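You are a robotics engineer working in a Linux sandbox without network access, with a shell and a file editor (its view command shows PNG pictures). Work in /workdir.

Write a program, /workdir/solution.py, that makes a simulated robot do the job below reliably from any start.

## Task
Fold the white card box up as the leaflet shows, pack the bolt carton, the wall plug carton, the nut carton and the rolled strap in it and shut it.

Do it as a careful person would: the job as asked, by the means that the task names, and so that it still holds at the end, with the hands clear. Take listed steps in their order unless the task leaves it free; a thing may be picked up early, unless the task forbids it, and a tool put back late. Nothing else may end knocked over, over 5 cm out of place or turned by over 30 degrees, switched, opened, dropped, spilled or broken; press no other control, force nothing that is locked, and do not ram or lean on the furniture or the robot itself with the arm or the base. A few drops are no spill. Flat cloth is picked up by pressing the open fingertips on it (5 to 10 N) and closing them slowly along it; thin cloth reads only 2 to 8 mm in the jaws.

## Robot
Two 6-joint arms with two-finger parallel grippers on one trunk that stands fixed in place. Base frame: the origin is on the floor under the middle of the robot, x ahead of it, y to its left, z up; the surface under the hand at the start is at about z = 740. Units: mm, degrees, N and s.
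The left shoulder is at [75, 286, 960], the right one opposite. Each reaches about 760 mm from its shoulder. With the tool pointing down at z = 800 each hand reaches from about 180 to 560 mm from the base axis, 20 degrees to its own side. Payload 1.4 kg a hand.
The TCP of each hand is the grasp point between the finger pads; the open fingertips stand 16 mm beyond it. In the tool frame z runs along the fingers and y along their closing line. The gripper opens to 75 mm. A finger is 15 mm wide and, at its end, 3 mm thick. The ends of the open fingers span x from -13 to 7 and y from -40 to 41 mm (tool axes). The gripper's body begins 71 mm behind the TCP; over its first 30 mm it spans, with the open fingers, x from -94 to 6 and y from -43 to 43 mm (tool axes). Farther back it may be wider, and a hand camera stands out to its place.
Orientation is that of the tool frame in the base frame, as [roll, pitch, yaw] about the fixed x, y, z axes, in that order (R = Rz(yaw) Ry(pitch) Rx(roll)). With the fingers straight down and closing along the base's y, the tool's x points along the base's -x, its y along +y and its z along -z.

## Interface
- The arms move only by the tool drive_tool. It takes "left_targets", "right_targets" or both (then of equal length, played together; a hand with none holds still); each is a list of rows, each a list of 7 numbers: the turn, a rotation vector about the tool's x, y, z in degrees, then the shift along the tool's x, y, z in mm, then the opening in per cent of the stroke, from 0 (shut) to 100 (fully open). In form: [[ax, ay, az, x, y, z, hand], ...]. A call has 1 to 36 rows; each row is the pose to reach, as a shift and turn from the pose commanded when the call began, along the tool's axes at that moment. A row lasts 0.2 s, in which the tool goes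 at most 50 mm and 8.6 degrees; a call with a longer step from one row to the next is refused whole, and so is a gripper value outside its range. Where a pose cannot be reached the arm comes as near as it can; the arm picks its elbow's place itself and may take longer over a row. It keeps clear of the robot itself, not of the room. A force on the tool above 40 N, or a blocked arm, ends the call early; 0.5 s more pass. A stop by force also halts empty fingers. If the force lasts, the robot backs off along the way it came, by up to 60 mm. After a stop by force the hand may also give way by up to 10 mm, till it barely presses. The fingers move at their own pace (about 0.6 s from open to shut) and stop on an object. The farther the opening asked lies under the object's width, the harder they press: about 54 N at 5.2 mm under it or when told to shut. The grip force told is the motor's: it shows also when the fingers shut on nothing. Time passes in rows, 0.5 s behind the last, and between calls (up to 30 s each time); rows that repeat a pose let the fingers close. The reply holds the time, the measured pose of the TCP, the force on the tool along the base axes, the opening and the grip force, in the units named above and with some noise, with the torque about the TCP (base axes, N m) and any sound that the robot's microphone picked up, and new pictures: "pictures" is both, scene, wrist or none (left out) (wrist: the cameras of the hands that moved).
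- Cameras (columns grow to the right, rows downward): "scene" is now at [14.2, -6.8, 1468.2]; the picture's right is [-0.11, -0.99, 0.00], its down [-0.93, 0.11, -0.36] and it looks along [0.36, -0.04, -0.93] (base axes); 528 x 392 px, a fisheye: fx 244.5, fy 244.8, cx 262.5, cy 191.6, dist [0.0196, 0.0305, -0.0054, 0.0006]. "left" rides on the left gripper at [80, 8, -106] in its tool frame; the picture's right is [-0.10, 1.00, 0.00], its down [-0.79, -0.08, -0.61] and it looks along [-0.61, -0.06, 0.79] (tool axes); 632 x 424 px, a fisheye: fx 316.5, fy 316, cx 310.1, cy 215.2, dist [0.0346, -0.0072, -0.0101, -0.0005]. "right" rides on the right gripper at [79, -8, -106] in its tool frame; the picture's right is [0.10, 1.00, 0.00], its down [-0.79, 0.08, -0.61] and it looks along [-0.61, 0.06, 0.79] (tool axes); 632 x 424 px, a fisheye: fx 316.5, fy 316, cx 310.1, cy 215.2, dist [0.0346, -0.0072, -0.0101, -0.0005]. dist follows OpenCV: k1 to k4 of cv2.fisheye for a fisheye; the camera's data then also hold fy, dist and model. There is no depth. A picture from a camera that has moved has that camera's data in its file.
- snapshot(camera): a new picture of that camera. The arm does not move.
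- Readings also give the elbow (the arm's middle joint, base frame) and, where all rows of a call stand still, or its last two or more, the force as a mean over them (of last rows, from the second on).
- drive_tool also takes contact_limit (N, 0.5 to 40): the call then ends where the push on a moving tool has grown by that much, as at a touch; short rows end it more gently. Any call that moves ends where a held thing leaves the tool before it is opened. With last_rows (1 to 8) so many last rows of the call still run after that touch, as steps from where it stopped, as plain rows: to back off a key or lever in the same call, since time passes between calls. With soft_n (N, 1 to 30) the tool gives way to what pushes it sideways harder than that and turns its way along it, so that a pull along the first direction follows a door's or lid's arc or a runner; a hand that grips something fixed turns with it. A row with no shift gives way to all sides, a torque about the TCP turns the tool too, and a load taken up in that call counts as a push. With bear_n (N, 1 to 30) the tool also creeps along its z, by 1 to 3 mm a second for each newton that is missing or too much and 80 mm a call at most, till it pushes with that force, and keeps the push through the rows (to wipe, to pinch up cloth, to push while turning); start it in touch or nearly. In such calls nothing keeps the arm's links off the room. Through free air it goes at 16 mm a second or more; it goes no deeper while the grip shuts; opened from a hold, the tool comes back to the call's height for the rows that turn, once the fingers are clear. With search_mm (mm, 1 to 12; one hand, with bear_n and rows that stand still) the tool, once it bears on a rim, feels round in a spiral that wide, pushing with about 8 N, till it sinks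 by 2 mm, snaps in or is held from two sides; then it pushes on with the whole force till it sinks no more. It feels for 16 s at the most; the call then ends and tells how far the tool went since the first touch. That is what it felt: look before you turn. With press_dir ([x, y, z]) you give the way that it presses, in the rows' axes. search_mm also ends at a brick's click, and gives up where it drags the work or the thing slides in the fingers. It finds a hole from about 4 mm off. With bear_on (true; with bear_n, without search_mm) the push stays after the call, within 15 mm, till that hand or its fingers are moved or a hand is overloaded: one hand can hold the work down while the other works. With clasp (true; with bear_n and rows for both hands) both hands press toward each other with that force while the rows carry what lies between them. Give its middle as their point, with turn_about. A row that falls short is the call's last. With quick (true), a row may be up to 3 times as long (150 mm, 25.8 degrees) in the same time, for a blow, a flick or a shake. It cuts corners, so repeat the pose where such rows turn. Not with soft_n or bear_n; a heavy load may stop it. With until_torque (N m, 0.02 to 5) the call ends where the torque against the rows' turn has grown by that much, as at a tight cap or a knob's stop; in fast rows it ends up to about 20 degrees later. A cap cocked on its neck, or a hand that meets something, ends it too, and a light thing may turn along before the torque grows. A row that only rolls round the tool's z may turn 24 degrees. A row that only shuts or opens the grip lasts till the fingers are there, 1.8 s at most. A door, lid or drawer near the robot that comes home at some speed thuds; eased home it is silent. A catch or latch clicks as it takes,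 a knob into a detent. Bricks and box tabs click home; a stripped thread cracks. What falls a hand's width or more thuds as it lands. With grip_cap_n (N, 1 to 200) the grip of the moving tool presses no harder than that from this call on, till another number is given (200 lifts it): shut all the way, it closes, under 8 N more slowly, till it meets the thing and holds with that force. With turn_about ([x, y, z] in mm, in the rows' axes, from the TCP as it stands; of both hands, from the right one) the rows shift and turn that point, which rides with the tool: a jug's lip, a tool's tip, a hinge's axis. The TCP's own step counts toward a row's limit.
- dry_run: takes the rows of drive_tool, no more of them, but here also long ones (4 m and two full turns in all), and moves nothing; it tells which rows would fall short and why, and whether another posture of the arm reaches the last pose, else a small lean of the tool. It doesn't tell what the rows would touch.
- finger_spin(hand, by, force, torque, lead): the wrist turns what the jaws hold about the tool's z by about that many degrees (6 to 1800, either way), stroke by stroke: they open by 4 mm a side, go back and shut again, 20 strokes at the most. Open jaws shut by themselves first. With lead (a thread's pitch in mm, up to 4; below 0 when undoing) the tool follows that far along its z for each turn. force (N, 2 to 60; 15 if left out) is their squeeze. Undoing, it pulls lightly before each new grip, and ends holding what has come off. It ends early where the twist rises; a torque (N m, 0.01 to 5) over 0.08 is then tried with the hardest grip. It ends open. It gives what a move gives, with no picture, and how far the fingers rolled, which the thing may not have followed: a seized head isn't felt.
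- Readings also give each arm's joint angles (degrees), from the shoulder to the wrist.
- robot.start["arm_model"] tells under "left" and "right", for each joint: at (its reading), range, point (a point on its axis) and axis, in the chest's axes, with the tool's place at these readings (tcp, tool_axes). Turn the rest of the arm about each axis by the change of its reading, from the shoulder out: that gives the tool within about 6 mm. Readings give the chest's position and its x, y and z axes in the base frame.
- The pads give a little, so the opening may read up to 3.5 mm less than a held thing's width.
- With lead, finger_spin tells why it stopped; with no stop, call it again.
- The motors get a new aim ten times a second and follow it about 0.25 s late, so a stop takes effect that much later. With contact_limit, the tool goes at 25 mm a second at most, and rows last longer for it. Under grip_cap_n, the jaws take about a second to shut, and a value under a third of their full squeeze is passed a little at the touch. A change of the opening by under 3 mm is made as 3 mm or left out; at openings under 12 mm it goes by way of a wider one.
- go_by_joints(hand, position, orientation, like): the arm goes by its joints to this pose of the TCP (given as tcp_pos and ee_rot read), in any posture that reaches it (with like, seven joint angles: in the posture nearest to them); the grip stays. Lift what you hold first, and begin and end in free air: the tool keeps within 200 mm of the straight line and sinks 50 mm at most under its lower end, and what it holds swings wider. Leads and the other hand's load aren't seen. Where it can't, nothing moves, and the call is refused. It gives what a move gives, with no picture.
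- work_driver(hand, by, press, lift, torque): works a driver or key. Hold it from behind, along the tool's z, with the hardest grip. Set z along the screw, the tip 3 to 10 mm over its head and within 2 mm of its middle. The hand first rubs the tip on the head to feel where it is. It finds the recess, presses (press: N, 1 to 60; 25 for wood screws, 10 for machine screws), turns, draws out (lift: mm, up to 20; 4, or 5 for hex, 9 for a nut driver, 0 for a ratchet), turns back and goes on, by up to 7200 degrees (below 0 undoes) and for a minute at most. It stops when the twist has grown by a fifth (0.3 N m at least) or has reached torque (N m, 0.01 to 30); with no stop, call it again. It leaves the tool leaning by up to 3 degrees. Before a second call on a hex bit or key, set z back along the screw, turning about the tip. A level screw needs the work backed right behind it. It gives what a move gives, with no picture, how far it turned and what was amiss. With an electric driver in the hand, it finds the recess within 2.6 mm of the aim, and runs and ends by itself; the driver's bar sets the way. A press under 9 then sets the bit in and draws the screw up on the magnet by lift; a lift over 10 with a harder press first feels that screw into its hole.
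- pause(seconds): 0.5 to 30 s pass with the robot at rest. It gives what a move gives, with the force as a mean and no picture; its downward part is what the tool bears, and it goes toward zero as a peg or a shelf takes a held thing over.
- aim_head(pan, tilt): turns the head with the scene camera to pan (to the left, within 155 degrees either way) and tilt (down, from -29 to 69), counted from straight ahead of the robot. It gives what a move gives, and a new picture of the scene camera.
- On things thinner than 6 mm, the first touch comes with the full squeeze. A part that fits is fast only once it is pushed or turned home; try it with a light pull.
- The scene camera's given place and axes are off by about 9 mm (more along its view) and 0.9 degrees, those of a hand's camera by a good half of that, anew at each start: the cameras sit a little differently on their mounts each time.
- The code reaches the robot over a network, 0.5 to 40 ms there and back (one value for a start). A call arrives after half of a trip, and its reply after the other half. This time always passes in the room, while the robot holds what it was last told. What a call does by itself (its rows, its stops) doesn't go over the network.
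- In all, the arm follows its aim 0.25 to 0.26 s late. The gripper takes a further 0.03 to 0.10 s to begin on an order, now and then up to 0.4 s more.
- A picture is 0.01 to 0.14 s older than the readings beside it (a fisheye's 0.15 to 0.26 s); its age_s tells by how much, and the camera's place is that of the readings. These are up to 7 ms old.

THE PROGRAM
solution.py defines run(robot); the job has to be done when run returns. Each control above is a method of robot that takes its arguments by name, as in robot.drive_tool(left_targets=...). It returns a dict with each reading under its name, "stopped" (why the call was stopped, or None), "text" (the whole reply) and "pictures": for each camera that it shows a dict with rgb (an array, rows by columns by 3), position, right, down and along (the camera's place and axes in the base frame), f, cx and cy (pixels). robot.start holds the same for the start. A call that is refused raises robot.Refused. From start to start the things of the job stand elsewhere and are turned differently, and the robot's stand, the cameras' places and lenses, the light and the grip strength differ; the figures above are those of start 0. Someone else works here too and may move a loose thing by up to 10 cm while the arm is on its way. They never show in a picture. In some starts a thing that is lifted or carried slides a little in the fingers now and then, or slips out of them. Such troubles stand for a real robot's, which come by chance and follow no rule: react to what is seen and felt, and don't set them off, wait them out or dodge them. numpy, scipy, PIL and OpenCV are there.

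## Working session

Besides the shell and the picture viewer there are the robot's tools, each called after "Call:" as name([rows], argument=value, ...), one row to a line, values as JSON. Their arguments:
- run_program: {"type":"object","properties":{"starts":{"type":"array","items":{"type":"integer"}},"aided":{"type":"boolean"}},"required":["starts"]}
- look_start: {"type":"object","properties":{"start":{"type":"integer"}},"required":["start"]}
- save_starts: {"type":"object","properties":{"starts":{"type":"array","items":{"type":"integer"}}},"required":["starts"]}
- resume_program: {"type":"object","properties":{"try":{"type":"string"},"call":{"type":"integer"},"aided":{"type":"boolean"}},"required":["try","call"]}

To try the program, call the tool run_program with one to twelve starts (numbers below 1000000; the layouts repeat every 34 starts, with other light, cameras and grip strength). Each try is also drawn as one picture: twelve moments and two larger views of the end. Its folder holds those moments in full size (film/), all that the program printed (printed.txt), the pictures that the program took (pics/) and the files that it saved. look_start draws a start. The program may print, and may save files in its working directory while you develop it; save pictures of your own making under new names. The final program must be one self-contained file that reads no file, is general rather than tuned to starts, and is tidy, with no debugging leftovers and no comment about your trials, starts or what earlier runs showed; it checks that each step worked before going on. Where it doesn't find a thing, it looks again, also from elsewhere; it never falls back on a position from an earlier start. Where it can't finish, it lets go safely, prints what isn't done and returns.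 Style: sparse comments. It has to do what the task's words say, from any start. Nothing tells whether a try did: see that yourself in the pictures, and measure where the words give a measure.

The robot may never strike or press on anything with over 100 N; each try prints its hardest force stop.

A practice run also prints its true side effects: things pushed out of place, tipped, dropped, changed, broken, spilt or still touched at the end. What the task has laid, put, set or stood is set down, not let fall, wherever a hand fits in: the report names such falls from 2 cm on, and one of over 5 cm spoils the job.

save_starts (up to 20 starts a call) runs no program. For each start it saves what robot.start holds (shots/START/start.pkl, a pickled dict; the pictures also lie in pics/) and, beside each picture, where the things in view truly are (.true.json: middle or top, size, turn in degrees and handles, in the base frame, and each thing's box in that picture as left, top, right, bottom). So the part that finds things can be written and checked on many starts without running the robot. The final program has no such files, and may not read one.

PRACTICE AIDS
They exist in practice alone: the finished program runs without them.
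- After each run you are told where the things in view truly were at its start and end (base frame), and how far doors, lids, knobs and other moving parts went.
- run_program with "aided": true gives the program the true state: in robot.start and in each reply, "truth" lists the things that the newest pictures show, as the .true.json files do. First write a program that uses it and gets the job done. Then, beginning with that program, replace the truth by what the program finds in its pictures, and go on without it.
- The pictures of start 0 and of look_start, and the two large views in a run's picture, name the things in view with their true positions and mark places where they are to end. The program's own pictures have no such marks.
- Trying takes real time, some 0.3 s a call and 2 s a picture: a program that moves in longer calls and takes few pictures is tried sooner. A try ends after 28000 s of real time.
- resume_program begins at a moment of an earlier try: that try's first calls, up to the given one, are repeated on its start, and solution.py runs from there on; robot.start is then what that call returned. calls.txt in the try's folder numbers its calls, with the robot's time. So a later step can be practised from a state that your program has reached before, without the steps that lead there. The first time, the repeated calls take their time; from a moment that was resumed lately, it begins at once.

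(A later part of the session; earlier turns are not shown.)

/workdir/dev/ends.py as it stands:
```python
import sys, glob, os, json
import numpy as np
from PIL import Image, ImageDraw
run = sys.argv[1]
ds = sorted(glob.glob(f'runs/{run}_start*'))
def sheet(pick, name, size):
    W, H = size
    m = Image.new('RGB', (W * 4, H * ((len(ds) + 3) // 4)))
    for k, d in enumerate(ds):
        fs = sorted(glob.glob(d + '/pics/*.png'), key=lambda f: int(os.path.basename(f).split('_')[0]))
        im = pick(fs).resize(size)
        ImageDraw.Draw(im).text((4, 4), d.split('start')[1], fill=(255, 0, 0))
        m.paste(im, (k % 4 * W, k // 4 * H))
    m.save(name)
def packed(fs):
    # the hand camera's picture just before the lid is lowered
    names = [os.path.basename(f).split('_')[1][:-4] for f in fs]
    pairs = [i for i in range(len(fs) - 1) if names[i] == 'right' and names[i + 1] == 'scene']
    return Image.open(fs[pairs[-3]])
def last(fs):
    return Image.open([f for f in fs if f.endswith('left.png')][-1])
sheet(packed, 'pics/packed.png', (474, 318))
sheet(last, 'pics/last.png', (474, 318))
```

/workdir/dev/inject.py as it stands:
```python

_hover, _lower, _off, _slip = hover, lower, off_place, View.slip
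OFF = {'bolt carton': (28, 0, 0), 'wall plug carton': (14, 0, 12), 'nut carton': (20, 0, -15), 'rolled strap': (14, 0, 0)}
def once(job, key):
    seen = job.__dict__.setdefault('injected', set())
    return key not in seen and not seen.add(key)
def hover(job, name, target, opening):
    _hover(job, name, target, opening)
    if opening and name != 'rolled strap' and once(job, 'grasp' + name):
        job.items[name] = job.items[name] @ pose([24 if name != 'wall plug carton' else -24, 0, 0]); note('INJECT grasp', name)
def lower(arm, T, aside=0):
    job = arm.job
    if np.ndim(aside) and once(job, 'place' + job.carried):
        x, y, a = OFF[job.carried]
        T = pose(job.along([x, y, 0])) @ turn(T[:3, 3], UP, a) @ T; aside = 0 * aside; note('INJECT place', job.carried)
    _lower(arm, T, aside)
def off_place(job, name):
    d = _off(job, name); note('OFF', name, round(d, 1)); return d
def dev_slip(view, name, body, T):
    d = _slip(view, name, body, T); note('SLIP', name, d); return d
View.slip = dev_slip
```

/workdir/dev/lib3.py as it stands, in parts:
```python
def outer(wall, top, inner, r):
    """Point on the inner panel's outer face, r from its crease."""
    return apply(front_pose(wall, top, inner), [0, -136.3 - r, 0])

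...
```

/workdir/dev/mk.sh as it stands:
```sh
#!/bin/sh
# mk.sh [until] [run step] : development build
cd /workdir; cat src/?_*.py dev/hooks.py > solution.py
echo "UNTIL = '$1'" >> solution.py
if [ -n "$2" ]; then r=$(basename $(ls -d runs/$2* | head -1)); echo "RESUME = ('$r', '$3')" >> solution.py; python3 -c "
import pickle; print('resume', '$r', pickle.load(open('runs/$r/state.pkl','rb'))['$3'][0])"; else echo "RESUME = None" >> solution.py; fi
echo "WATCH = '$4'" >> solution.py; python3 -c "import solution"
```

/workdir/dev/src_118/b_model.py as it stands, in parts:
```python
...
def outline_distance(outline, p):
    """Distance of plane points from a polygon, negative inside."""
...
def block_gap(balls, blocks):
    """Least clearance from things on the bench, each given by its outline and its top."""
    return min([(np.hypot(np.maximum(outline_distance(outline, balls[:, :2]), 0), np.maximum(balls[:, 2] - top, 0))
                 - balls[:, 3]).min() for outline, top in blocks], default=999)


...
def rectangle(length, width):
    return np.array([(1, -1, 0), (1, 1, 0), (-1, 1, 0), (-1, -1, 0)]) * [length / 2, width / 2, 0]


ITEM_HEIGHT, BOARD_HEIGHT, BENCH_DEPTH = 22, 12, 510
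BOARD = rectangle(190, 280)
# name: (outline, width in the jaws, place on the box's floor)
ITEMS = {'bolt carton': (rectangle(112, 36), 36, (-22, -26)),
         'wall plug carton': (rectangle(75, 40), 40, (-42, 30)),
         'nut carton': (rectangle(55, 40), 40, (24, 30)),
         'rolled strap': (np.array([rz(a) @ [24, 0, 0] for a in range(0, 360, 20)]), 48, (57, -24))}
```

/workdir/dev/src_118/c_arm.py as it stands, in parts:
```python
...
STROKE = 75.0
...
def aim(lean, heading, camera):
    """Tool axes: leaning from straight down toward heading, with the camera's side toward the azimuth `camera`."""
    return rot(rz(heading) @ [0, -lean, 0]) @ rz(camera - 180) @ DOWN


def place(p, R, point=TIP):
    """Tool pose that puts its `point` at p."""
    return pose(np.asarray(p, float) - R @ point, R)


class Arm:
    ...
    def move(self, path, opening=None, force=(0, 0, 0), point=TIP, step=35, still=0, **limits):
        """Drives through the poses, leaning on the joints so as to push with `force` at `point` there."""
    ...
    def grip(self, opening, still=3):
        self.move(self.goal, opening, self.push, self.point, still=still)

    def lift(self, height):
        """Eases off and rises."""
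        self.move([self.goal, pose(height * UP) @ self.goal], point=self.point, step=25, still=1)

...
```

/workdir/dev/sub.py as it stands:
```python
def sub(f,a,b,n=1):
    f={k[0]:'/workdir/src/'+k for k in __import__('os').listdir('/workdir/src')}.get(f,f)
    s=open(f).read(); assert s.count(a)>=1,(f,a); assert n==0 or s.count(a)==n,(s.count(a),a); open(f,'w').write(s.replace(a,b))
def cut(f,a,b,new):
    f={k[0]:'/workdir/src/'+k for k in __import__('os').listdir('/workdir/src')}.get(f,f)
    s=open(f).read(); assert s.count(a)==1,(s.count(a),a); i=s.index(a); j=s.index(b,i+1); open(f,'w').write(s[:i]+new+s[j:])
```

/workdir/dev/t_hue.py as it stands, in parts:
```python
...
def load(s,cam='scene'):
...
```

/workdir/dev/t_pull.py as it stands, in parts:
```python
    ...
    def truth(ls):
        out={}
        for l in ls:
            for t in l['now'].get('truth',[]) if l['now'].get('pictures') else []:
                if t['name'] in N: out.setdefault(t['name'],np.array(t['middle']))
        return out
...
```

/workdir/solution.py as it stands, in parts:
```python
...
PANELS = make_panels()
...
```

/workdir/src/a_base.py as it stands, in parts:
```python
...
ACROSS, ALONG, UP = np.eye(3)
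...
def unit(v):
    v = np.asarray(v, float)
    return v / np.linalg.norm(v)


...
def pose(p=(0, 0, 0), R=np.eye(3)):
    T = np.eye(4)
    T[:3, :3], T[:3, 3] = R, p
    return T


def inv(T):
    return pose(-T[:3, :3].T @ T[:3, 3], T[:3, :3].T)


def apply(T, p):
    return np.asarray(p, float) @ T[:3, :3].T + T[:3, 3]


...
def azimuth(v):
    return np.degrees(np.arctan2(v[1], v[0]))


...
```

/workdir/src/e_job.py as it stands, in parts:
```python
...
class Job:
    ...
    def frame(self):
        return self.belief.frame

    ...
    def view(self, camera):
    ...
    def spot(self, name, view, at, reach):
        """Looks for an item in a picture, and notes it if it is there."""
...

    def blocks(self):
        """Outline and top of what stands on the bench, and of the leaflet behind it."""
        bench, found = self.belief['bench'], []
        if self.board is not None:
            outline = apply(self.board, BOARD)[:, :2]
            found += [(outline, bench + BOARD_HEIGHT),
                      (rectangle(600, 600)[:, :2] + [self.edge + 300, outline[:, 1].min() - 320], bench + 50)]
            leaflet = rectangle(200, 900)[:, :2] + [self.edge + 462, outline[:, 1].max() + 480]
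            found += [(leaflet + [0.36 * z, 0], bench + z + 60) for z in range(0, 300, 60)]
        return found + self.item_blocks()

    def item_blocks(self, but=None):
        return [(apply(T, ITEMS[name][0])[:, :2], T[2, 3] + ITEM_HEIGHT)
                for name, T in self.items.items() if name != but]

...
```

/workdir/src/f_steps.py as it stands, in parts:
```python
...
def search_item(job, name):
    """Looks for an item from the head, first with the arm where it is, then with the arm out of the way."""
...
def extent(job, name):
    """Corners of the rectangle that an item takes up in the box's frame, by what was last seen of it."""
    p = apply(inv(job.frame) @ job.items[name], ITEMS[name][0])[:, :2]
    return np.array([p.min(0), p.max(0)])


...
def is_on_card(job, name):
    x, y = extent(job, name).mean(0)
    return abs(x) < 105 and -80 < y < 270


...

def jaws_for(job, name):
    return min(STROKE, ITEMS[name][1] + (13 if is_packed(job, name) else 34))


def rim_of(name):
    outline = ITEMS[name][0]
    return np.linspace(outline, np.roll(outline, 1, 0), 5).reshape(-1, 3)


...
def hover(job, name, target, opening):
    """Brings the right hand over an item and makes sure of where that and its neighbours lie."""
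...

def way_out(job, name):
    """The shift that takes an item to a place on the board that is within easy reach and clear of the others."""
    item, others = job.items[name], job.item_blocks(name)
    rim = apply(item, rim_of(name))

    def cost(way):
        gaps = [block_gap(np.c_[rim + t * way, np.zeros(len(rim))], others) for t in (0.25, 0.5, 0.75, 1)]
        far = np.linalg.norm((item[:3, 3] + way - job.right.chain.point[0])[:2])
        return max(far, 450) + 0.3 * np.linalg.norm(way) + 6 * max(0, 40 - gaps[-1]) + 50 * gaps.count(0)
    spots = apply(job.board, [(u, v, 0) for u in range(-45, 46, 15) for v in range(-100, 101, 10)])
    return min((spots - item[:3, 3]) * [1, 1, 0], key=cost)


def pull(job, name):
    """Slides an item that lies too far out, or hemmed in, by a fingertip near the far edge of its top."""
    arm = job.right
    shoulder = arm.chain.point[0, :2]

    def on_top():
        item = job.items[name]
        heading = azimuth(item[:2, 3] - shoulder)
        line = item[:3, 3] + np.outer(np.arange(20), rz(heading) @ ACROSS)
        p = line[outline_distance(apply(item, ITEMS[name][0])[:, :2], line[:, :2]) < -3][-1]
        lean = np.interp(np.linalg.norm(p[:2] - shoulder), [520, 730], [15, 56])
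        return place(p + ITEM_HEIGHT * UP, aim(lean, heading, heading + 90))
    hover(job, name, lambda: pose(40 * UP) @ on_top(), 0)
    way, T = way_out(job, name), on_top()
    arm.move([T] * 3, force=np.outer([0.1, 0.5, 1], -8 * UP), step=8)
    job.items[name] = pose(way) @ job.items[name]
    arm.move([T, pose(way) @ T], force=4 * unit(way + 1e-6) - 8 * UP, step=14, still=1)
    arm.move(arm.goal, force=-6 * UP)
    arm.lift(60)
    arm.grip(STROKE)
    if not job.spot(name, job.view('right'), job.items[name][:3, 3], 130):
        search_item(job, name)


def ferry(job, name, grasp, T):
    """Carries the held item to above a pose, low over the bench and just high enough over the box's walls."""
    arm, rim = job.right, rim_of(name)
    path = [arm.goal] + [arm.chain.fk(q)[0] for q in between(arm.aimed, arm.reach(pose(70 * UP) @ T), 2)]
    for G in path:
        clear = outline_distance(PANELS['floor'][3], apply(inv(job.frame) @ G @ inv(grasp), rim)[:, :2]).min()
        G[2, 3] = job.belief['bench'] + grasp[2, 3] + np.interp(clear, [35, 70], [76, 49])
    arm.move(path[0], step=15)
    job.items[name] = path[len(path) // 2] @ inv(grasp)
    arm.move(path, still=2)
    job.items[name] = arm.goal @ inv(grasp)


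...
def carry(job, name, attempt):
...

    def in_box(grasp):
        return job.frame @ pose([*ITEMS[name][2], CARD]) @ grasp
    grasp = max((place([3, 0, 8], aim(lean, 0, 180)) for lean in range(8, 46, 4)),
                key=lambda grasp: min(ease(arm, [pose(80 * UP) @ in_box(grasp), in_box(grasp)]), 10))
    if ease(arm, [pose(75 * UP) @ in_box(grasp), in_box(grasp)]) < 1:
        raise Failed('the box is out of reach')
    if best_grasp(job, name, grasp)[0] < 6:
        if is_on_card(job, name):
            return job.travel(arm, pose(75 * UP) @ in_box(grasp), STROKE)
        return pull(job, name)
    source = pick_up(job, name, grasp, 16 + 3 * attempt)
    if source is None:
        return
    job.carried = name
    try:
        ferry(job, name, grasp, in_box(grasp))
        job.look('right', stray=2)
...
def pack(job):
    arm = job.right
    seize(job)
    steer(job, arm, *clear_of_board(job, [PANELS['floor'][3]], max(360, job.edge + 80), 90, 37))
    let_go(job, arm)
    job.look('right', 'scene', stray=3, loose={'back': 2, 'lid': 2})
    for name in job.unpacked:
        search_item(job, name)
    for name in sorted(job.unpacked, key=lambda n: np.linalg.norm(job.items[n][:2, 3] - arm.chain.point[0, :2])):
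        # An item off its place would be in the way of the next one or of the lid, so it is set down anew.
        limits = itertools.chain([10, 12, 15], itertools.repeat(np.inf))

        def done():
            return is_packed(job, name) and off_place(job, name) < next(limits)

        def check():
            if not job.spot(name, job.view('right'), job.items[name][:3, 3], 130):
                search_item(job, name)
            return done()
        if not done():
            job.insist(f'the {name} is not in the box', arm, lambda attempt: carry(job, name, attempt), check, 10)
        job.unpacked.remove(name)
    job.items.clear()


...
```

```bash
cd /workdir; sed -i "s/t\['middle'\]/t['centre']/" dev/t_pull.py; python3 dev/t_pull.py 10 11 12 2>&1 | grep -v "Warn\|print(" | cut -c1-160 | head -120
```

```text
108_start300 363 bolt  far 579 skid -1.9 side 2.5 dz -2.2 way 130 slip along -0.9 across -0.3 F [-5.7 -0.8 15.2]
108_start301 359 bolt  far 529 skid -2.9 side 5.0 dz 1.3 way 68 slip along -0.1 across -2.7 F [-7.  -0.3 17.4]
108_start304 340 rolle far 564 skid 1.7 side 3.6 dz 0.3 way 122 slip along 2.7 across 3.0 F [-5.3 -1.8 14.3]
108_start305 398 bolt  far 570 skid -2.5 side 2.1 dz -2.7 way 123 slip along -1.5 across -5.3 F [-5.1 -2.3 13. ]
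108_start306 346 bolt  far 574 skid -2.7 side 2.6 dz -1.0 way 127 slip along -0.1 across 6.0 F [-5.1 -2.1 18.5]
108_start307 380 bolt  far 596 skid -1.7 side 1.0 dz -2.5 way 152 slip along 0.8 across 3.3 F [-8.1 -4.3 14.5]
108_start308 324 bolt  far 529 skid -4.0 side 1.2 dz -4.5 way 84 slip along -0.4 across 5.6 F [-2.3 -1.8 10.5]
108_start309 298 wall  far 504 skid -2.8 side 1.7 dz -2.9 way 53 slip along -1.2 across 3.3 F [-0.6 -1.4 14.5]
108_start309 319 nut c far 568 skid -2.2 side 1.6 dz -2.8 way 120 slip along -1.4 across 3.3 F [-4.2 -2.5 16.2]
108_start309 340 rolle far 635 skid 3.3 side 2.0 dz -0.4 way 188 slip along 1.1 across 3.2 F [-3.5 -1.9 10.5]
108_start311 339 bolt  far 553 skid -3.3 side 2.1 dz -4.2 way 107 slip along -0.8 across 0.6 F [-5.  -1.4 12. ]
109_start312 356 bolt  far 583 skid -4.2 side 1.7 dz -3.7 way 139 slip along 0.1 across 9.6 F [-7.6 -2.3 14.8]
109_start314 311 wall  far 539 skid -0.9 side 2.1 dz -1.3 way 63 slip along -0.4 across -0.8 F [-3.1 -1.3 15.5]
109_start314 332 nut c far 608 skid -0.6 side 1.8 dz -2.0 way 132 slip along 0.5 across -3.6 F [-4.8 -2.2 15.2]
109_start314 353 rolle far 671 skid 3.2 side -0.6 dz 1.4 way 200 slip along 1.1 across -6.1 F [-3.2 -1.9 10.5]
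109_start317 341 bolt  far 557 skid -4.0 side 2.3 dz -4.3 way 104 slip along -2.1 across 2.7 F [-4.6 -1.7 15.8]
109_start318 324 wall  far 566 skid -3.5 side 0.8 dz -4.4 way 111 slip along -1.3 across 0.4 F [-5.5 -2.  11.6]
109_start318 345 bolt  far 635 skid -1.5 side 3.2 dz -2.9 way 184 slip along -1.7 across 0.4 F [-6.8 -2.7 12.1]
109_start319 319 nut c far 509 skid -2.8 side 0.1 dz -3.7 way 71 slip along -1.0 across 0.6 F [-1.1 -1.  10.3]
109_start319 340 wall  far 570 skid -2.0 side 1.4 dz -4.9 way 131 slip along -1.2 across 0.1 F [-2.8 -2.2 11.9]
109_start319 362 bolt  far 639 skid -3.0 side 3.2 dz -3.4 way 199 slip along 1.3 across 0.5 F [-4.4 -2.8 13.6]
109_start320 352 nut c far 528 skid -3.8 side -0.6 dz -5.9 way 97 slip along -0.8 across -2.4 F [-4.9 -1.1 10.2]
109_start320 375 rolle far 561 skid -4.3 side -0.5 dz -5.1 way 123 slip along -2.5 across 0.1 F [-4.3 -2.3 11.7]
109_start321 303 bolt  far 497 skid -2.6 side 1.5 dz -2.1 way 45 slip along -1.6 across 2.9 F [-1.4 -2.  15.3]
109_start321 334 nut c far 561 skid -1.7 side -0.0 dz -1.7 way 128 slip along 1.4 across 6.1 F [-3.7 -3.5 17.8]
109_start322 366 wall  far 577 skid -0.5 side 1.8 dz -2.5 way 130 slip along 0.1 across 0.2 F [-4.9 -1.3 15.4]
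109_start322 387 bolt  far 639 skid 1.9 side 1.6 dz 0.3 way 192 slip along 2.8 across 2.4 F [-5.  -1.1 12.7]
109_start341 334 wall  far 528 skid -3.5 side -0.1 dz -3.3 way 79 slip along -1.4 across 3.5 F [-2.3 -3.4 16. ]
109_start341 355 bolt  far 597 skid -2.4 side 1.8 dz -2.2 way 153 slip along -1.3 across 5.8 F [-6.2 -3.3 14.9]
110_start324 328 wall  far 509 skid -2.1 side 0.9 dz -3.7 way 61 slip along -0.7 across 1.0 F [-0.9 -0.4 11.8]
110_start324 349 bolt  far 581 skid -2.7 side 1.8 dz -2.6 way 133 slip along 0.2 across 3.5 F [-3.4 -1.  13.8]
110_start325 328 wall  far 524 skid -2.6 side -0.9 dz -3.7 way 78 slip along -1.6 across 3.4 F [-2.8 -3.2 16.1]
110_start325 350 bolt  far 593 skid -2.9 side 2.6 dz -1.2 way 143 slip along -1.1 across 2.8 F [-5.5 -1.4 15.5]
110_start326 295 wall  far 539 skid -1.8 side 0.8 dz -2.4 way 94 slip along 0.6 across 3.2 F [-5.2 -1.8 13.1]
110_start326 317 nut c far 590 skid -1.6 side 3.4 dz -2.6 way 138 slip along -2.3 across 1.2 F [-6.9 -1.6 12.3]
110_start326 338 rolle far 667 skid 3.7 side 1.7 dz 0.1 way 219 slip along -1.2 across 2.9 F [-2.2 -1.  10.3]
110_start327 388 nut c far 539 skid -4.2 side 1.0 dz -3.9 way 93 slip along -0.7 across 0.4 F [-2.2 -1.6 15.2]
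110_start327 412 rolle far 618 skid 1.3 side 2.6 dz -3.1 way 185 slip along 2.5 across 1.6 F [-2.6 -2.  10.5]
110_start328 344 rolle far 611 skid 2.1 side 2.6 dz -1.3 way 157 slip along 3.7 across 4.6 F [-4.7 -2.8 11.9]
110_start329 330 nut c far 560 skid -4.4 side 2.3 dz -4.6 way 118 slip along -1.0 across 2.7 F [-5.1 -2.9 15.7]
110_start329 352 rolle far 623 skid -0.1 side 0.2 dz -2.3 way 180 slip along 1.0 across 1.3 F [-3.5 -1.5 10.8]
110_start331 337 nut c far 514 skid -3.6 side 0.5 dz -2.8 way 60 slip along -1.4 across 2.7 F [-2.6 -1.  12.7]
110_start331 358 rolle far 588 skid 1.5 side 0.9 dz -1.5 way 148 slip along 1.3 across 4.5 F [-4.2 -1.8 10.1]
110_start332 335 wall  far 530 skid -3.1 side 1.4 dz -2.3 way 90 slip along -0.8 across -4.2 F [-2.2 -1.1 12.8]
110_start332 357 bolt  far 601 skid -2.4 side 0.8 dz -0.9 way 159 slip along -0.4 across -3.2 F [-5.9 -4.1 16. ]
110_start333 335 nut c far 506 skid -2.2 side 1.6 dz -2.3 way 55 slip along -1.2 across -0.4 F [-1.5 -1.1 16.7]
110_start333 358 wall  far 579 skid -1.6 side 0.4 dz -3.2 way 129 slip along -2.0 across 3.4 F [-4.  -2.6 17.4]
110_start333 379 bolt  far 645 skid 0.9 side 1.3 dz -0.4 way 199 slip along 2.5 across 1.6 F [-7.7 -1.8 13.4]
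110_start356 371 wall  far 577 skid -2.0 side 0.4 dz -3.5 way 132 slip along -3.2 across 1.3 F [-4.7 -1.1 14.1]
110_start356 392 bolt  far 638 skid 1.0 side 1.5 dz -1.2 way 193 slip along -0.0 across 2.7 F [-8.2 -2.3 12.6]
114_start386585 378 bolt  far 557 skid -2.8 side 1.7 dz -4.0 way 102 slip along -1.3 across 1.8 F [-3.2 -2.4 16.4]
114_start514 288 rolle far 300 skid -5.0 side 2.3 dz -2.0 way 50 slip along 20.8 across 2.0 F [-2.3 -2.  16.3]
114_start514 296 wall  far 432 skid -4.6 side 2.0 dz -3.9 way 33 slip along -1.4 across -0.3 F [-4.5 -1.1 13.8]
114_start514 332 nut c far 387 skid -4.0 side 0.7 dz -2.8 way 37 slip along -1.7 across -0.7 F [-4.3 -2.5 15.4]
114_start519 297 rolle far 569 skid -1.3 side 1.3 dz -3.4 way 18 slip along -0.9 across -0.1 F [-3.5 -1.3 12. ]
114_start519 305 wall  far 439 skid -3.2 side -1.3 dz -3.6 way 10 slip along -2.1 across 0.1 F [-1.  -1.1 10.8]
114_start519 342 wall  far 450 skid -4.1 side 1.0 dz -3.2 way 46 slip along -1.2 across -1.3 F [-0.6 -1.7 15.1]
114_start519 364 nut c far 493 skid -3.2 side 0.6 dz -3.3 way 40 slip along -1.9 across 1.6 F [-3.7 -2.3 12.8]
114_start520 320 nut c far 332 skid -4.2 side 3.6 dz -1.3 way 49 slip along 0.3 across -1.7 F [-4.4 -4.3 20.1]
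114_start520 328 rolle far 257 skid -1.8 side 1.8 dz -1.0 way 55 slip along -4.3 across 1.0 F [-3.9 -4.7 23.1]
114_start520 364 nut c far 368 skid -4.2 side 1.8 dz -1.2 way 31 slip along -0.7 across 0.7 F [-1.4 -3.6 17.6]
114_start520 386 wall  far 403 skid -3.5 side 1.3 dz -2.0 way 25 slip along -0.9 across 0.5 F [-2.4 -1.9 16.4]
114_start527 320 nut c far 369 skid -3.4 side 2.0 dz -1.8 way 47 slip along -0.0 across -2.2 F [-1.  -1.8 16.4]
114_start527 328 rolle far 286 skid -3.8 side 0.3 dz -1.6 way 61 slip along 28.7 across -0.5 F [-3.3 -2.9 20.9]
114_start527 369 nut c far 396 skid -4.2 side 1.2 dz -2.4 way 38 slip along -1.9 across -0.4 F [-5.4 -2.1 14.4]
114_start527 391 wall  far 425 skid -4.2 side 0.5 dz -3.0 way 34 slip along -0.7 across -0.6 F [-1.6 -3.4 16.1]
114_start534 302 nut c far 357 skid -4.8 side 1.5 dz -3.7 way 38 slip along 1.3 across -1.9 F [-0.8 -1.1 14.1]
114_start534 350 nut c far 381 skid -4.4 side 0.5 dz -3.2 way 34 slip along 0.3 across -0.2 F [-3.2 -1.  11.8]
114_start534 372 wall  far 407 skid -3.5 side 0.5 dz -4.0 way 23 slip along -0.4 across -0.3 F [-0.8 -1.9 13.9]
114_start542 311 nut c far 492 skid -3.6 side 2.9 dz -1.1 way 6 slip along 0.2 across -0.1 F [-5.4 -1.1 15.2]
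114_start928412 304 wall  far 542 skid -1.4 side 1.5 dz -2.8 way 67 slip along -2.0 across -0.9 F [-1.7 -1.6 14.7]
114_start928412 325 nut c far 611 skid -0.1 side 1.0 dz -1.1 way 135 slip along 1.1 across -5.2 F [-4.4 -3.  15.7]
114_start928412 346 rolle far 673 skid 2.6 side 2.5 dz -0.5 way 203 slip along 0.4 across -5.9 F [-2.  -1.6  9.6]
115_start305 380 bolt  far 571 skid -3.5 side 1.2 dz -3.2 way 121 slip along -1.2 across -6.1 F [-5.  -3.9 14.7]
115_start320 336 rolle far 563 skid -3.3 side 1.5 dz -4.5 way 114 slip along -1.4 across -0.6 F [-1.7 -1.4 11.9]
115_start332 334 wall  far 530 skid -3.2 side 2.8 dz -2.4 way 78 slip along -0.1 across -0.7 F [-5.5 -3.1 12.2]
115_start332 356 bolt  far 602 skid -3.2 side 2.0 dz -2.0 way 152 slip along -1.7 across 0.1 F [-3.5 -2.  12.6]
116_start301 388 bolt  far 529 skid -3.1 side 2.1 dz 1.8 way 67 slip along 0.4 across -1.8 F [-5.9 -0.3 17. ]
116_start308 331 bolt  far 530 skid -3.7 side 1.1 dz -4.1 way 84 slip along -0.3 across 5.4 F [-1.7 -2.5 14.4]
116_start332 331 wall  far 530 skid -3.1 side 1.2 dz -2.8 way 77 slip along -1.0 across -1.6 F [-3.8 -2.9 13.4]
116_start332 356 bolt  far 574 skid -2.5 side 2.2 dz -2.9 way 127 slip along 0.9 across -0.6 F [-7.2 -3.7 15.6]
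116_start333 366 nut c far 505 skid -3.2 side 1.8 dz -2.6 way 56 slip along -0.8 across 2.3 F [-1.8 -1.9 14.3]
116_start333 390 wall  far 578 skid -0.9 side 1.9 dz -2.8 way 127 slip along -1.2 across 1.2 F [-3.8 -2.2 16. ]
116_start333 412 bolt  far 643 skid 0.5 side 1.7 dz -1.1 way 198 slip along 2.2 across 1.2 F [-8.6 -3.4 13.5]
116_start356 365 wall  far 578 skid -2.8 side 2.2 dz -3.5 way 125 slip along -1.8 across 1.7 F [-4.5 -1.8 16.9]
116_start356 386 bolt  far 640 skid 0.2 side 1.5 dz -1.9 way 190 slip along -0.3 across 2.6 F [-6.4 -2.9 13.7]
116_start661 335 nut c far 561 skid -3.2 side 0.5 dz -3.6 way 126 slip along 0.2 across 6.6 F [-7.3 -4.  16.1]
117_start356 365 wall  far 577 skid -0.7 side 0.7 dz -3.6 way 126 slip along -2.6 across 2.1 F [-7.6 -1.7 15. ]
117_start356 387 bolt  far 639 skid -0.2 side 1.7 dz -1.4 way 190 slip along -0.7 across 3.0 F [-8.3 -2.1 13.7]
117_start700 305 wall  far 537 skid -3.8 side 0.6 dz -3.5 way 91 slip along 0.5 across 1.9 F [-5.2 -2.9 13.2]
117_start700 328 nut c far 589 skid -2.2 side 1.5 dz -2.9 way 136 slip along -2.3 across -0.1 F [-6.2 -2.7 13.9]
117_start700 351 rolle far 667 skid 2.5 side 1.2 dz -0.3 way 220 slip along -0.4 across 1.1 F [-2.5 -2.   9.3]
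117_start701 338 nut c far 536 skid -5.4 side 0.2 dz -5.9 way 85 slip along -1.2 across 1.1 F [-1.6 -2.1 12.3]
117_start701 361 rolle far 613 skid -3.5 side 1.3 dz -5.1 way 161 slip along 0.3 across 1.8 F [-3.6 -2.  10. ]
117_start702 316 nut c far 522 skid -2.4 side 1.7 dz -3.4 way 75 slip along -1.8 across 0.9 F [-5.  -3.2 14.3]
117_start702 338 rolle far 612 skid 3.6 side 2.7 dz -1.5 way 165 slip along 1.5 across 5.4 F [-3.6 -2.7 12.3]
121_start700 327 wall  far 537 skid -3.2 side 1.3 dz -3.7 way 92 slip along -0.1 across 1.4 F [-3.9 -2.5 14. ]
121_start700 372 nut c far 589 skid -1.8 side 1.8 dz -2.5 way 139 slip along -1.2 across 2.1 F [-4.9 -1.7 15.3]
122_start700 327 wall  far 537 skid -3.3 side 1.1 dz -4.0 way 92 slip along -1.3 across 1.9 F [-5.7 -3.3 13.9]
122_start700 372 nut c far 588 skid -1.6 side 2.2 dz -2.6 way 137 slip along -1.3 across 0.2 F [-4.  -3.3 15.9]
122_start700 407 rolle far 666 skid 3.3 side 1.9 dz -0.4 way 237 slip along 171.7 across -44.3 F [-4.5 -2.6  9.4]
122_start700 417 rolle far 619 skid -12.6 side -2.9 dz -21.1 way 180 slip along -41.8 across -4.3 F [-0.6  0.   2. ]
122_start700 468 rolle far 566 skid 0.6 side 0.4 dz -0.8 way 303 slip along 9.9 across -2.3 F [-3.6 -6.5 15.9]
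123_start700 327 wall  far 536 skid -3.3 side 1.5 dz -3.5 way 90 slip along -0.2 across 1.2 F [-1.4 -3.1 17.4]
123_start700 372 nut c far 588 skid -1.8 side 2.0 dz -2.4 way 138 slip along -1.4 across 2.0 F [-3.7 -1.1 12.4]
123_start700 421 rolle far 667 skid 1.9 side 1.6 dz -0.2 way 237 slip along 246.1 across 220.2 F [-1.6 -1.3  8.6]
123_start700 434 rolle far 706 skid 10.5 side 1.1 dz 16.4 way 340 slip along 316.0 across 32.5 F [-0.3 -0.4 11.1]
123_start700 447 rolle far 660 skid 2.9 side 1.4 dz 0.9 way 300 slip along 13.7 across 3.1 F [-3.7 -2.9 10.4]
123_start700 477 rolle far 575 skid 14.9 side 1.1 dz 10.3 way 316 slip along 168.8 across 14.1 F [ 0.4 -0.5 13.1]
```

```bash
cd /workdir; grep -n "\.blocks(\|item_blocks(\|is_packed\|extent(" src/*.py; grep -n "def unit" -A4 src/a_base.py; grep -n "def clear_of_board" -A16 src/f_steps.py
```

```text
src/e_job.py:167:        return found + self.item_blocks()
src/e_job.py:169:    def item_blocks(self, but=None):
src/e_job.py:184:        q0, scene = arm.aimed, (unfold(self.frame, self.angles), arm.other.beads(), self.blocks())
src/f_steps.py:251:        if block_gap(hand_beads(job.at([10, -174, CARD], R), 0), job.blocks()) > 4:
src/f_steps.py:612:def extent(job, name):
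src/f_steps.py:618:def is_packed(job, name):
src/f_steps.py:619:    return (np.abs(extent(job, name)) < [102, 76]).all()
src/f_steps.py:623:    x, y = extent(job, name).mean(0)
src/f_steps.py:629:    return np.abs(extent(job, name) - middle - [outline.min(0)[:2], outline.max(0)[:2]]).max()
src/f_steps.py:633:    return min(STROKE, ITEMS[name][1] + (13 if is_packed(job, name) else 34))
src/f_steps.py:646:        room = min(block_gap(hand, job.item_blocks(name)), *card_gaps(hand, unfold(job.frame, job.angles)).values())
src/f_steps.py:647:        return min(ease(job.right, [pose(70 * UP) @ T, T]), 2 + 5 * room + 35 * is_packed(job, name))
src/f_steps.py:676:    item, others = job.items[name], job.item_blocks(name)
src/f_steps.py:797:            return is_packed(job, name) and off_place(job, name) < next(limits)
29:def unit(v):
30-    v = np.asarray(v, float)
31-    return v / np.linalg.norm(v)
32-
33-
80:def clear_of_board(job, outlines, x, y, yaw):
81-    """The first place from y on where the outlines, given in the box's frame, lie clear of the board."""
82-    points = np.vstack([np.linspace(o[:, :2], np.roll(o[:, :2], 1, 0), 12).reshape(-1, 2) for o in outlines])
83-    while outline_distance(apply(job.board, BOARD)[:, :2], points @ rz(yaw)[:2, :2].T + [x, y]).min() < 20:
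84-        y += 4
85-    return x, y, yaw
86-
87-
88-def drag_blank(job, within, near_work=False):
89-    """Slides the blank to where both arms can work on it: clear of the leaflet or, for near work, of the robot."""
90-    left = job.left
91-    room = [p[3] for p in PANELS.values()] + [rectangle(70, 40) + [-20, -185, 0]]
92-    x = np.clip(386, job.edge + 45, None if near_work else job.edge + 155)
93-    goal = pose([*clear_of_board(job, room, x, 245, 0)[:2], job.belief['bench']])
94-    # Far to the left the right arm has little reach to spare.
95-    limits = iter(np.clip(286 - goal[1, 3], 9, within) * np.array([1, 1, 1.2, 1.5, 2, 2.5, 3]))
96-
```

```bash
cd /workdir; grep -h " spot " runs/1[01]*/notes.txt | grep -E "\-1[0-9]\.[0-9 ]\]\)" | wc -l;  grep -h " spot .*'err'" runs/1[01]*/notes.txt | wc -l; grep " spot " runs/1[01]*/notes.txt | grep -E "\-1[0-9]\.[0-9 ]\]\)" | cut -c1-170 | head; cat > /tmp/e.py <<'E'
exec(open('/workdir/dev/sub.py').read())
cut('f', "def extent(job, name):", "def jaws_for(", '''def outside(job, name, outline, frame):
    """How far an item's middle lies outside an outline that is given in a frame."""
    return outline_distance(apply(frame, outline)[:, :2], job.items[name][None, :2, 3])[0]


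def is_packed(job, name):
    return outside(job, name, FLOOR, job.frame) < 0


def off_place(job, name):
    """How far an item's sides lie from where they belong in the box."""
    outline, _, middle = ITEMS[name]
    seen = apply(inv(job.frame) @ job.items[name], outline) - [*middle, 0]
    return np.abs([seen.min(0) - outline.min(0), seen.max(0) - outline.max(0)])[:, :2].max()


''')
sub('b', "BOARD = rectangle(190, 280)\n", "BOARD, FLOOR, OPEN_BOX = rectangle(190, 280), rectangle(195, 145), rectangle(210, 350) + 95 * ALONG\n")
cut('f', "def way_out(job, name):", "def ferry(", '''def way_out(job, name):
    """The shift that takes an item to a place within easy reach and clear of the rest, on the ground it lies on."""
    item, others, bench = job.items[name], job.item_blocks(name), job.belief['bench']
    rim = apply(item, rim_of(name))
    spots = apply(job.board, [(u, v, 0) for u in range(-45, 46, 15) for v in range(-100, 101, 10)])
    if item[2, 3] < bench + BOARD_HEIGHT and outside(job, name, BOARD, job.board) > 0:
        spots = np.array([(job.edge + x, item[1, 3] + y, 0) for x in range(60, 330, 15) for y in range(-90, 91, 15)])
        others = job.blocks(name) + [(apply(job.frame, OPEN_BOX)[:, :2], bench + 60)]

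    def cost(way):
        gaps = [block_gap(np.c_[rim + t * way, np.zeros(len(rim))], others) for t in (0.25, 0.5, 0.75, 1)]
        far = np.linalg.norm((item[:3, 3] + way - job.right.chain.point[0])[:2])
        return max(far, 450) + 0.3 * np.linalg.norm(way) + 6 * max(0, 40 - gaps[-1]) + 50 * gaps.count(0)
    return min((spots - item[:3, 3]) * [1, 1, 0], key=cost)


def pull(job, name):
    """Slides an item that lies too far out, or hemmed in, by a fingertip on its top, a little behind the middle."""
    arm = job.right

    def on_top():
        p = job.items[name][:3, 3] + ITEM_HEIGHT * UP
        out = (p - arm.chain.point[0])[:2]
        return place(p, aim(np.interp(np.linalg.norm(out), [505, 715], [15, 56]), azimuth(out), azimuth(out) + 90))
    hover(job, name, lambda: pose(40 * UP) @ on_top(), 0)
    way = way_out(job, name)
    ahead = unit(way + 1e-6)
    T = pose(-11 * ahead) @ on_top()
    arm.move([pose(20 * UP) @ T, T, T, T], force=np.outer([0, 0.1, 0.5, 1], -8 * UP), step=8)
    job.items[name] = pose(way) @ job.items[name]
    arm.move([T, pose(way) @ T], force=4 * ahead - 8 * UP, step=14, still=1)
    arm.move(arm.goal, force=-6 * UP)
    arm.lift(60)
    arm.grip(STROKE)
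    if not job.spot(name, job.view('right'), job.items[name][:3, 3], 130):
        search_item(job, name)


''')
sub('f', """        if is_on_card(job, name):
""", """        if outside(job, name, OPEN_BOX, job.frame) < 30:
""")
sub('f', "itertools.chain([10, 12, 15], itertools.repeat(np.inf))", "itertools.chain([10, 12, 15, 25, 25], itertools.repeat(np.inf))")
sub('e', "    def blocks(self):", "    def blocks(self, but=None):")
sub('e', "return found + self.item_blocks()", "return found + self.item_blocks(but)")
E
python3 /tmp/e.py; grep -n "ALONG" src/a_base.py; grep -n "PANELS\['floor'\]\[3\]" src/*.py; grep -n "def apply" -A4 src/a_base.py
```

```text
0
1927
18:ACROSS, ALONG, UP = np.eye(3)
src/e_job.py:149:        inside = outline_distance(PANELS['floor'][3], apply(inv(self.frame), T[None, :3, 3])[:, :2])[0] < 0
src/f_steps.py:713:        clear = outline_distance(PANELS['floor'][3], apply(inv(job.frame) @ G @ inv(grasp), rim)[:, :2]).min()
src/f_steps.py:784:    steer(job, arm, *clear_of_board(job, [PANELS['floor'][3]], max(360, job.edge + 80), 90, 37))
src/f_steps.py:897:            steer(job, right, *clear_of_board(job, [PANELS['floor'][3]], max(410, job.edge + 65), 170, 4))
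61:def apply(T, p):
62-    return np.asarray(p, float) @ T[:3, :3].T + T[:3, 3]
63-
64-
65-def turn(point, axis, angle):
```

```bash
cd /workdir; cat > /tmp/e.py <<'E'
exec(open('/workdir/dev/sub.py').read())
sub('b', "rectangle(195, 145)", "rectangle(203, 153)")
sub('f', "return outside(job, name, FLOOR, job.frame) < 0", "return outside(job, name, FLOOR, job.frame) < -4")
sub('e', "outline_distance(PANELS['floor'][3], apply(inv(self.frame), T[None, :3, 3])[:, :2])[0] < 0", "outline_distance(apply(self.frame, FLOOR)[:, :2], T[None, :2, 3])[0] < 0")
sub('f', "outline_distance(PANELS['floor'][3], apply", "outline_distance(FLOOR[:, :2], apply")
sub('f', "[PANELS['floor'][3]]", "[FLOOR]", 2)
E
python3 /tmp/e.py; sh dev/mk.sh "" 117_start700 pack; cat dev/inject.py >> solution.py; python3 -c "import solution"
```

```text
resume 117_start700 278
```

Call:
resume_program(try="117_start700", call=278, aided=true)

```text
start 700: the program ran to its end; ended at 1061 s after 235 calls; force stops 0; side effects: none; picture: runs/124_start700/film.png
truly, at the start (base frame, mm): white card box middle [447.0, 210.0, 741.0], turned -4.0 degrees; bolt carton middle [502.0, -140.0, 763.0], turned 87.0 degrees; white card box inside top [447.0, 212.0, 743.0], turned -4.0 degrees; wall plug carton middle [576.0, -125.0, 763.0], turned 87.0 degrees; nut carton middle [645.0, -179.0, 763.0], turned 87.0 degrees; rolled strap middle [710.0, -108.0, 763.0], turned 87.0 degrees; wax tin middle [420.0, -315.0, 761.0], turned -90.0 degrees; white card box left front ear middle [312.0, 117.0, 741.0], turned to -0.0 degrees (shut 90.0, open 0.0); white card box left side middle [319.0, 219.0, 741.0], turned to -0.0 degrees (shut 90.0, open 0.0); white card box front wall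 middle [440.0, 107.0, 741.0], turned to -0.0 degrees (shut 90.0, open 0.0); white card box wall top middle [438.0, 78.0, 741.0], turned to -0.0 degrees (shut 90.0, open 0.0); white card box inner wall middle [436.0, 48.0, 741.0], turned to -0.0 degrees (shut 90.0, open 0.0); wax pad middle [380.0, -388.0, 750.0], turned -90.0 degrees; white card box left back ear middle [326.0, 321.0, 741.0], turned to 0.0 degrees (shut 90.0, open 0.0); fittings board middle [607.0, -147.0, 746.0], turned 87.0 degrees; white card box back wall middle [454.0, 313.0, 741.0], turned to -0.0 degrees (shut 90.0, open 0.0)
truly, at the end (base frame, mm): wax tin lid middle [420.0, -460.0, 746.0], turned -90.0 degrees; wax pad middle [380.0, -388.0, 750.0], turned -90.0 degrees; wax tin middle [420.0, -315.0, 761.0], turned -90.0 degrees; white card box back wall middle [407.0, 243.0, 768.0], turned to 88.5 degrees (shut 90.0, open 0.0); white card box left lid wing middle [317.0, 160.0, 771.0], turned to 88.1 degrees (shut 90.0, open 0.0); duster middle [620.0, -396.0, 762.0], its own corners [[696.0, -474.0, 741.0], [727.0, -362.0, 743.0], [573.0, -338.0, 741.0], [548.0, -529.0, 741.0]], 28% lying open; white card box lid middle [414.0, 172.0, 792.0], turned to 93.8 degrees (shut 90.0, open 0.0); white card box left side middle [314.0, 156.0, 768.0], turned to 89.6 degrees (shut 90.0, open 0.0); white card box right side middle [516.0, 176.0, 768.0], turned to 89.6 degrees (shut 90.0, open 0.0)
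truly, parts that move: white card box left front ear turns from 90 (shut) to 0 (open) degrees: -0 at the start, -0 to 90 on the way, 89.6 at the end; white card box left side turns from 90 (shut) to 0 (open) degrees: -0 at the start, -0 to 89.6 on the way, 89.6 at the end; white card box front wall turns from 90 (shut) to 0 (open) degrees: -0 at the start, -0 to 90.4 on the way, 89.5 at the end; white card box wall top turns from 90 (shut) to 0 (open) degrees: -0 at the start, -0 to 87.5 on the way, 85.7 at the end; white card box inner wall turns from 90 (shut) to 0 (open) degrees: -0 at the start, -0 to 93.5 on the way, 93.5 at the end; white card box left back ear turns from 90 (shut) to 0 (open) degrees: 0 at the start, 0 to 91.1 on the way, 90.6 at the end; white card box back wall turns from 90 (shut) to 0 (open) degrees: -0 at the start, -0 to 90.5 on the way, 88.5 at the end; white card box lid flap turns from 90 (shut) to 0 (open) degrees: 57.8 at the start, 57.5 to 108.5 on the way, 86.1 at the end
all steps done
```

```bash
cd /workdir; grep -E "INJECT|SLIP|OFF|!!|FAILED|==|rolled strap right \[" runs/124_start700/notes.txt | cut -c1-170; python3 dev/t_pull.py 124 2>&1 | grep -v "Warn\|print("; python3 dev/ends.py 124
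```

```text
[278] == pack clock 609.0
[291] INJECT grasp bolt carton
[294] SLIP bolt carton 50
[302] SLIP bolt carton 4
[306] INJECT place bolt carton
[311] OFF bolt carton 25.9
[316] SLIP bolt carton 2
[324] OFF bolt carton 3.2
[336] INJECT grasp wall plug carton
[339] SLIP wall plug carton 28
[347] SLIP wall plug carton 2
[351] INJECT place wall plug carton
[356] OFF wall plug carton 16.3
[361] SLIP wall plug carton 4
[369] OFF wall plug carton 5.5
[371] hover<hover<pull spot rolled strap right [ 697. -108.  753.] ('err', array([-13.1,  -0.5,   0.5]), -87, 'tilt', 0)
[380] INJECT grasp nut carton
[383] SLIP nut carton 20
[391] SLIP nut carton 4
[395] INJECT place nut carton
[400] OFF nut carton 22.0
[405] SLIP nut carton 4
[413] OFF nut carton 2.8
[415] hover<hover<pull spot rolled strap right [ 696. -106.  753.] ('err', array([-13.9,   2.3,   0.5]), -87, 'tilt', 0)
[423] check<pack spot rolled strap right [ 660. -174.  753.] ('err', array([ -1.7,   0.2, -11.5]), 82, 'tilt', 90)
[425] hover<hover<pull spot rolled strap right [ 662. -177.  753.] ('err', array([  0.3,  -3. , -11.5]), 82, 'tilt', 90)
[431] pull<carry<pack spot rolled strap right [ 421. -181.  753.] ('err', array([-6.6,  4.7,  4.5]), 28, 'tilt', 21)
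[432] check<pack spot rolled strap right [ 421. -181.  753.] ('err', array([-6.6,  5.1,  4.5]), 28, 'tilt', 21)
[434] hover<hover<pick_up spot rolled strap right [ 425. -188.  741.] ('err', array([-2.6, -2.1, -7.2]), 28, 'tilt', 21)
[435]   !! pick_up<carry<pack stopped in row 8 (right hand): the force on the tool changed by as much as was asked; the commanded pose now lies on the row's line, as far 
[438] check<pack spot rolled strap right [ 424. -189.  741.] ('err', array([-3.8, -2.9, -7.2]), 28, 'tilt', 21)
[441] hover<hover<pick_up spot rolled strap right [ 426. -188.  741.] ('err', array([-1.8, -2.1, -7.2]), 28, 'tilt', 21)
[446] check<pack spot rolled strap right [ 424. -184.  741.] ('err', array([-4.8, -3.1, -7.2]), 29, 'tilt', 22)
[448] hover<hover<pick_up spot rolled strap right [ 431. -181.  741.] ('err', array([ 2.4, -0.3, -7.2]), 29, 'tilt', 22)
[453] INJECT place rolled strap
[458] check<pack spot rolled strap right [437. 108. 744.] ('err', array([-5.5,  1. ,  0.6]), -11, 'tilt', 0)
[458] OFF rolled strap 10.9
[460] hover<hover<pick_up spot rolled strap right [435. 107. 744.] ('err', array([-7.5, -0.2,  0.6]), -11, 'tilt', 0)
[470] check<pack spot rolled strap right [430.  98. 744.] ('err', array([-7.3, -3.4,  0.7]), -17, 'tilt', 0)
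[470] OFF rolled strap 2.6
[470] == shut clock 961.7
[511] == slide_in clock 1055.0
124_start700 327 wall  far 529 skid -2.8 side 0.3 dz -3.3 way 92 slip along 0.8 across 1.7 F [-5.6 -3.1 13.6]
124_start700 372 nut c far 582 skid -3.5 side 1.2 dz -3.4 way 135 slip along -2.2 across 1.5 F [-5.2 -2.6 13.9]
124_start700 416 rolle far 658 skid 2.3 side 1.9 dz -1.0 way 238 slip along 169.0 across -44.3 F [-4.1 -1.8  9.6]
124_start700 426 rolle far 608 skid -10.9 side -3.0 dz -19.1 way 181 slip along -53.5 across -6.5 F [-3.6  0.   2.5]
```

```bash
cd /workdir; sed -n 25,50p dev/hooks.py | cut -c1-220; python3 - <<'E'
import pickle,numpy as np
np.set_printoptions(suppress=True,linewidth=200,precision=1)
L,K=pickle.load(open('runs/124_start700/log.pkl','rb'))
for l in L:
    if 414<=l['n']<=418: print(l['n'],l['name'],l['at'],list(l.keys()), l['now'].get('heard'))
E
sed -n '/^41[3-9]/p' runs/124_start700/calls.txt
```

```text
    job = Job(R); job.robot = robot; job.__dict__.update(s); job.belief.x, job.belief.P = x, P
    for a, d in zip(job.arms, arms): a.__dict__.update(d)
    return job
_call, _look, _spot, _rows, _travel, _send = Job.call, Job.look, Job.spot, Arm.rows, Job.travel, Arm.send
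def dev_call(job, control, **k):
    r = _call(job, control, **k); D.n += 1
    for t in r.get('truth', []) if r.get('pictures') else []:
        if 'now' in t: D.truth[SHORT.get(t['name'][15:], t['name'])] = t['now']; D.fresh.add(SHORT.get(t['name'][15:]))
        elif t['name'] == 'white card box':
            G = pose(t['centre'], rz(t['yaw']) @ rx(t['tilt'])) @ pose([0, 0, -1.5]) @ inv(turn(PIVOT, ACROSS, t['tilt'])); D.box = np.array([*G[:2, 3], t['yaw'], t['tilt']])
        else: D.things[t['name']] = t
    for l in r['text'].split('\n'):
        if 'out of reach' in l or l.startswith(('heard', 'stopped')): note('  !!', where(), l[:150])
    if r.get('stopped') == 'stopped by force': note('  !!', where(), 'late stop', r.get('stops so far'))
    D.log.append(dict(n=D.n, name=control, at=where(), now={k: v for k, v in r.items() if k not in ('text',)}, cmd={a.h: a.cmd for a in job.arms}, want={a.h: a.goal for a in job.arms}, tool={a.h: a.tool for a in job.arms
    if WATCH and control == 'drive_tool' and where().split('<')[0] == WATCH.split(':')[0]:
        for c in WATCH.split(':')[1:]: dev_call(job, 'snapshot', camera=c)
    return r
def dev_look(job, *cams, **k):
    state, n0 = freeze(job), D.n; D.fresh = set(); t = time.time()
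    job.views = []
    try: _look(job, *cams, **k)
    finally:
        D.looks.append(dict(n0=n0, n=D.n, state=state, cams=cams, args=k, after=freeze(job), at=where()))
        report(job, ''.join(v.name[0] for v in job.views))
_view = Job.view
414 drive_tool travel<hover<hover ['n', 'name', 'at', 'now', 'cmd', 'want', 'tool', 'push', 'frame', 'opening'] None
415 snapshot view<hover<hover ['n', 'name', 'at', 'now', 'cmd', 'want', 'tool', 'push', 'frame', 'opening'] None
416 drive_tool pull<carry<pack ['n', 'name', 'at', 'now', 'cmd', 'want', 'tool', 'push', 'frame', 'opening'] None
417 drive_tool pull<carry<pack ['n', 'name', 'at', 'now', 'cmd', 'want', 'tool', 'push', 'frame', 'opening'] None
418 drive_tool pull<carry<pack ['n', 'name', 'at', 'now', 'cmd', 'want', 'tool', 'push', 'frame', 'opening'] None
413 855.8 s snapshot
414 862.5 s drive_tool
415 862.5 s snapshot
416 864.9 s drive_tool
417 869.1 s drive_tool
418 869.9 s drive_tool
419 871.4 s drive_tool
```

```bash
cd /workdir; sed -n 18,26p dev/hooks.py | cut -c1-250; sed -n 72,110p dev/hooks.py | cut -c1-250
```

```text
def freeze(job):
    s = {k: v for k, v in job.__dict__.items() if k not in ('robot', 'arms', 'left', 'right', 'views', 'belief', 'now')}
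    s['now'] = {k: v for k, v in job.now.items() if k not in ('pictures', 'truth')}
    return copy.deepcopy((s, job.belief.x, job.belief.P, [{k: v for k, v in a.__dict__.items() if k not in ('job', 'chain')} for a in job.arms], D.truth, D.box, D.things))
def thaw(state, robot):
    s, x, P, arms, D.truth, D.box, D.things = copy.deepcopy(state)
    class R: start = s['now']
    job = Job(R); job.robot = robot; job.__dict__.update(s); job.belief.x, job.belief.P = x, P
    for a, d in zip(job.arms, arms): a.__dict__.update(d)
Job.call, Job.look, Job.spot, Arm.rows = dev_call, dev_look, dev_spot, dev_rows
def save():
    pickle.dump(D.marks, open('state.pkl', 'wb')); pickle.dump((D.log, D.looks), open('log.pkl', 'wb'))
real_run, real_job = run, Job
class Until(Exception): pass
def run(robot):
    global Job, STEPS
    D.out = open('notes.txt', 'w'); first = 0; D.n, D.log, D.looks, D.truth, D.box, D.things, D.shown, D.marks = 0, [], [], {}, None, {}, {}, {}
    all_steps = STEPS; names = [s.__name__ for s, _ in STEPS]
    if RESUME:
        D.marks = pickle.load(open(f'/workdir/runs/{RESUME[0]}/state.pkl', 'rb')); first = names.index(RESUME[1])
        D.n, state = D.marks[RESUME[1]]; job = thaw(state, robot); D.marks = {k: v for k, v in D.marks.items() if k in names[:first]}
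        Job = lambda robot: job
    def wrap(step):
        def dev_run(job):
            D.marks.setdefault(step.__name__, (D.n, freeze(job))); note('==', step.__name__, 'clock', job.now['clock'])
            if step.__name__ == UNTIL: raise Until
            try: step(job)
            except Exception as e:
                note('FAILED', repr(e), '' if isinstance(e, Failed) else traceback.format_exc()); print('FAILED in', step.__name__, repr(e)); raise
            if step.__name__ == 'shut': print('all steps done'); note('DONE')
        return dev_run
    STEPS = [(wrap(s), w) for s, w in all_steps[first:]]
    try: real_run(robot)
    except Until: pass
    except Exception: note('FAILED', traceback.format_exc()); print('CRASH')
    finally: Job, STEPS = real_job, all_steps
    save()
```

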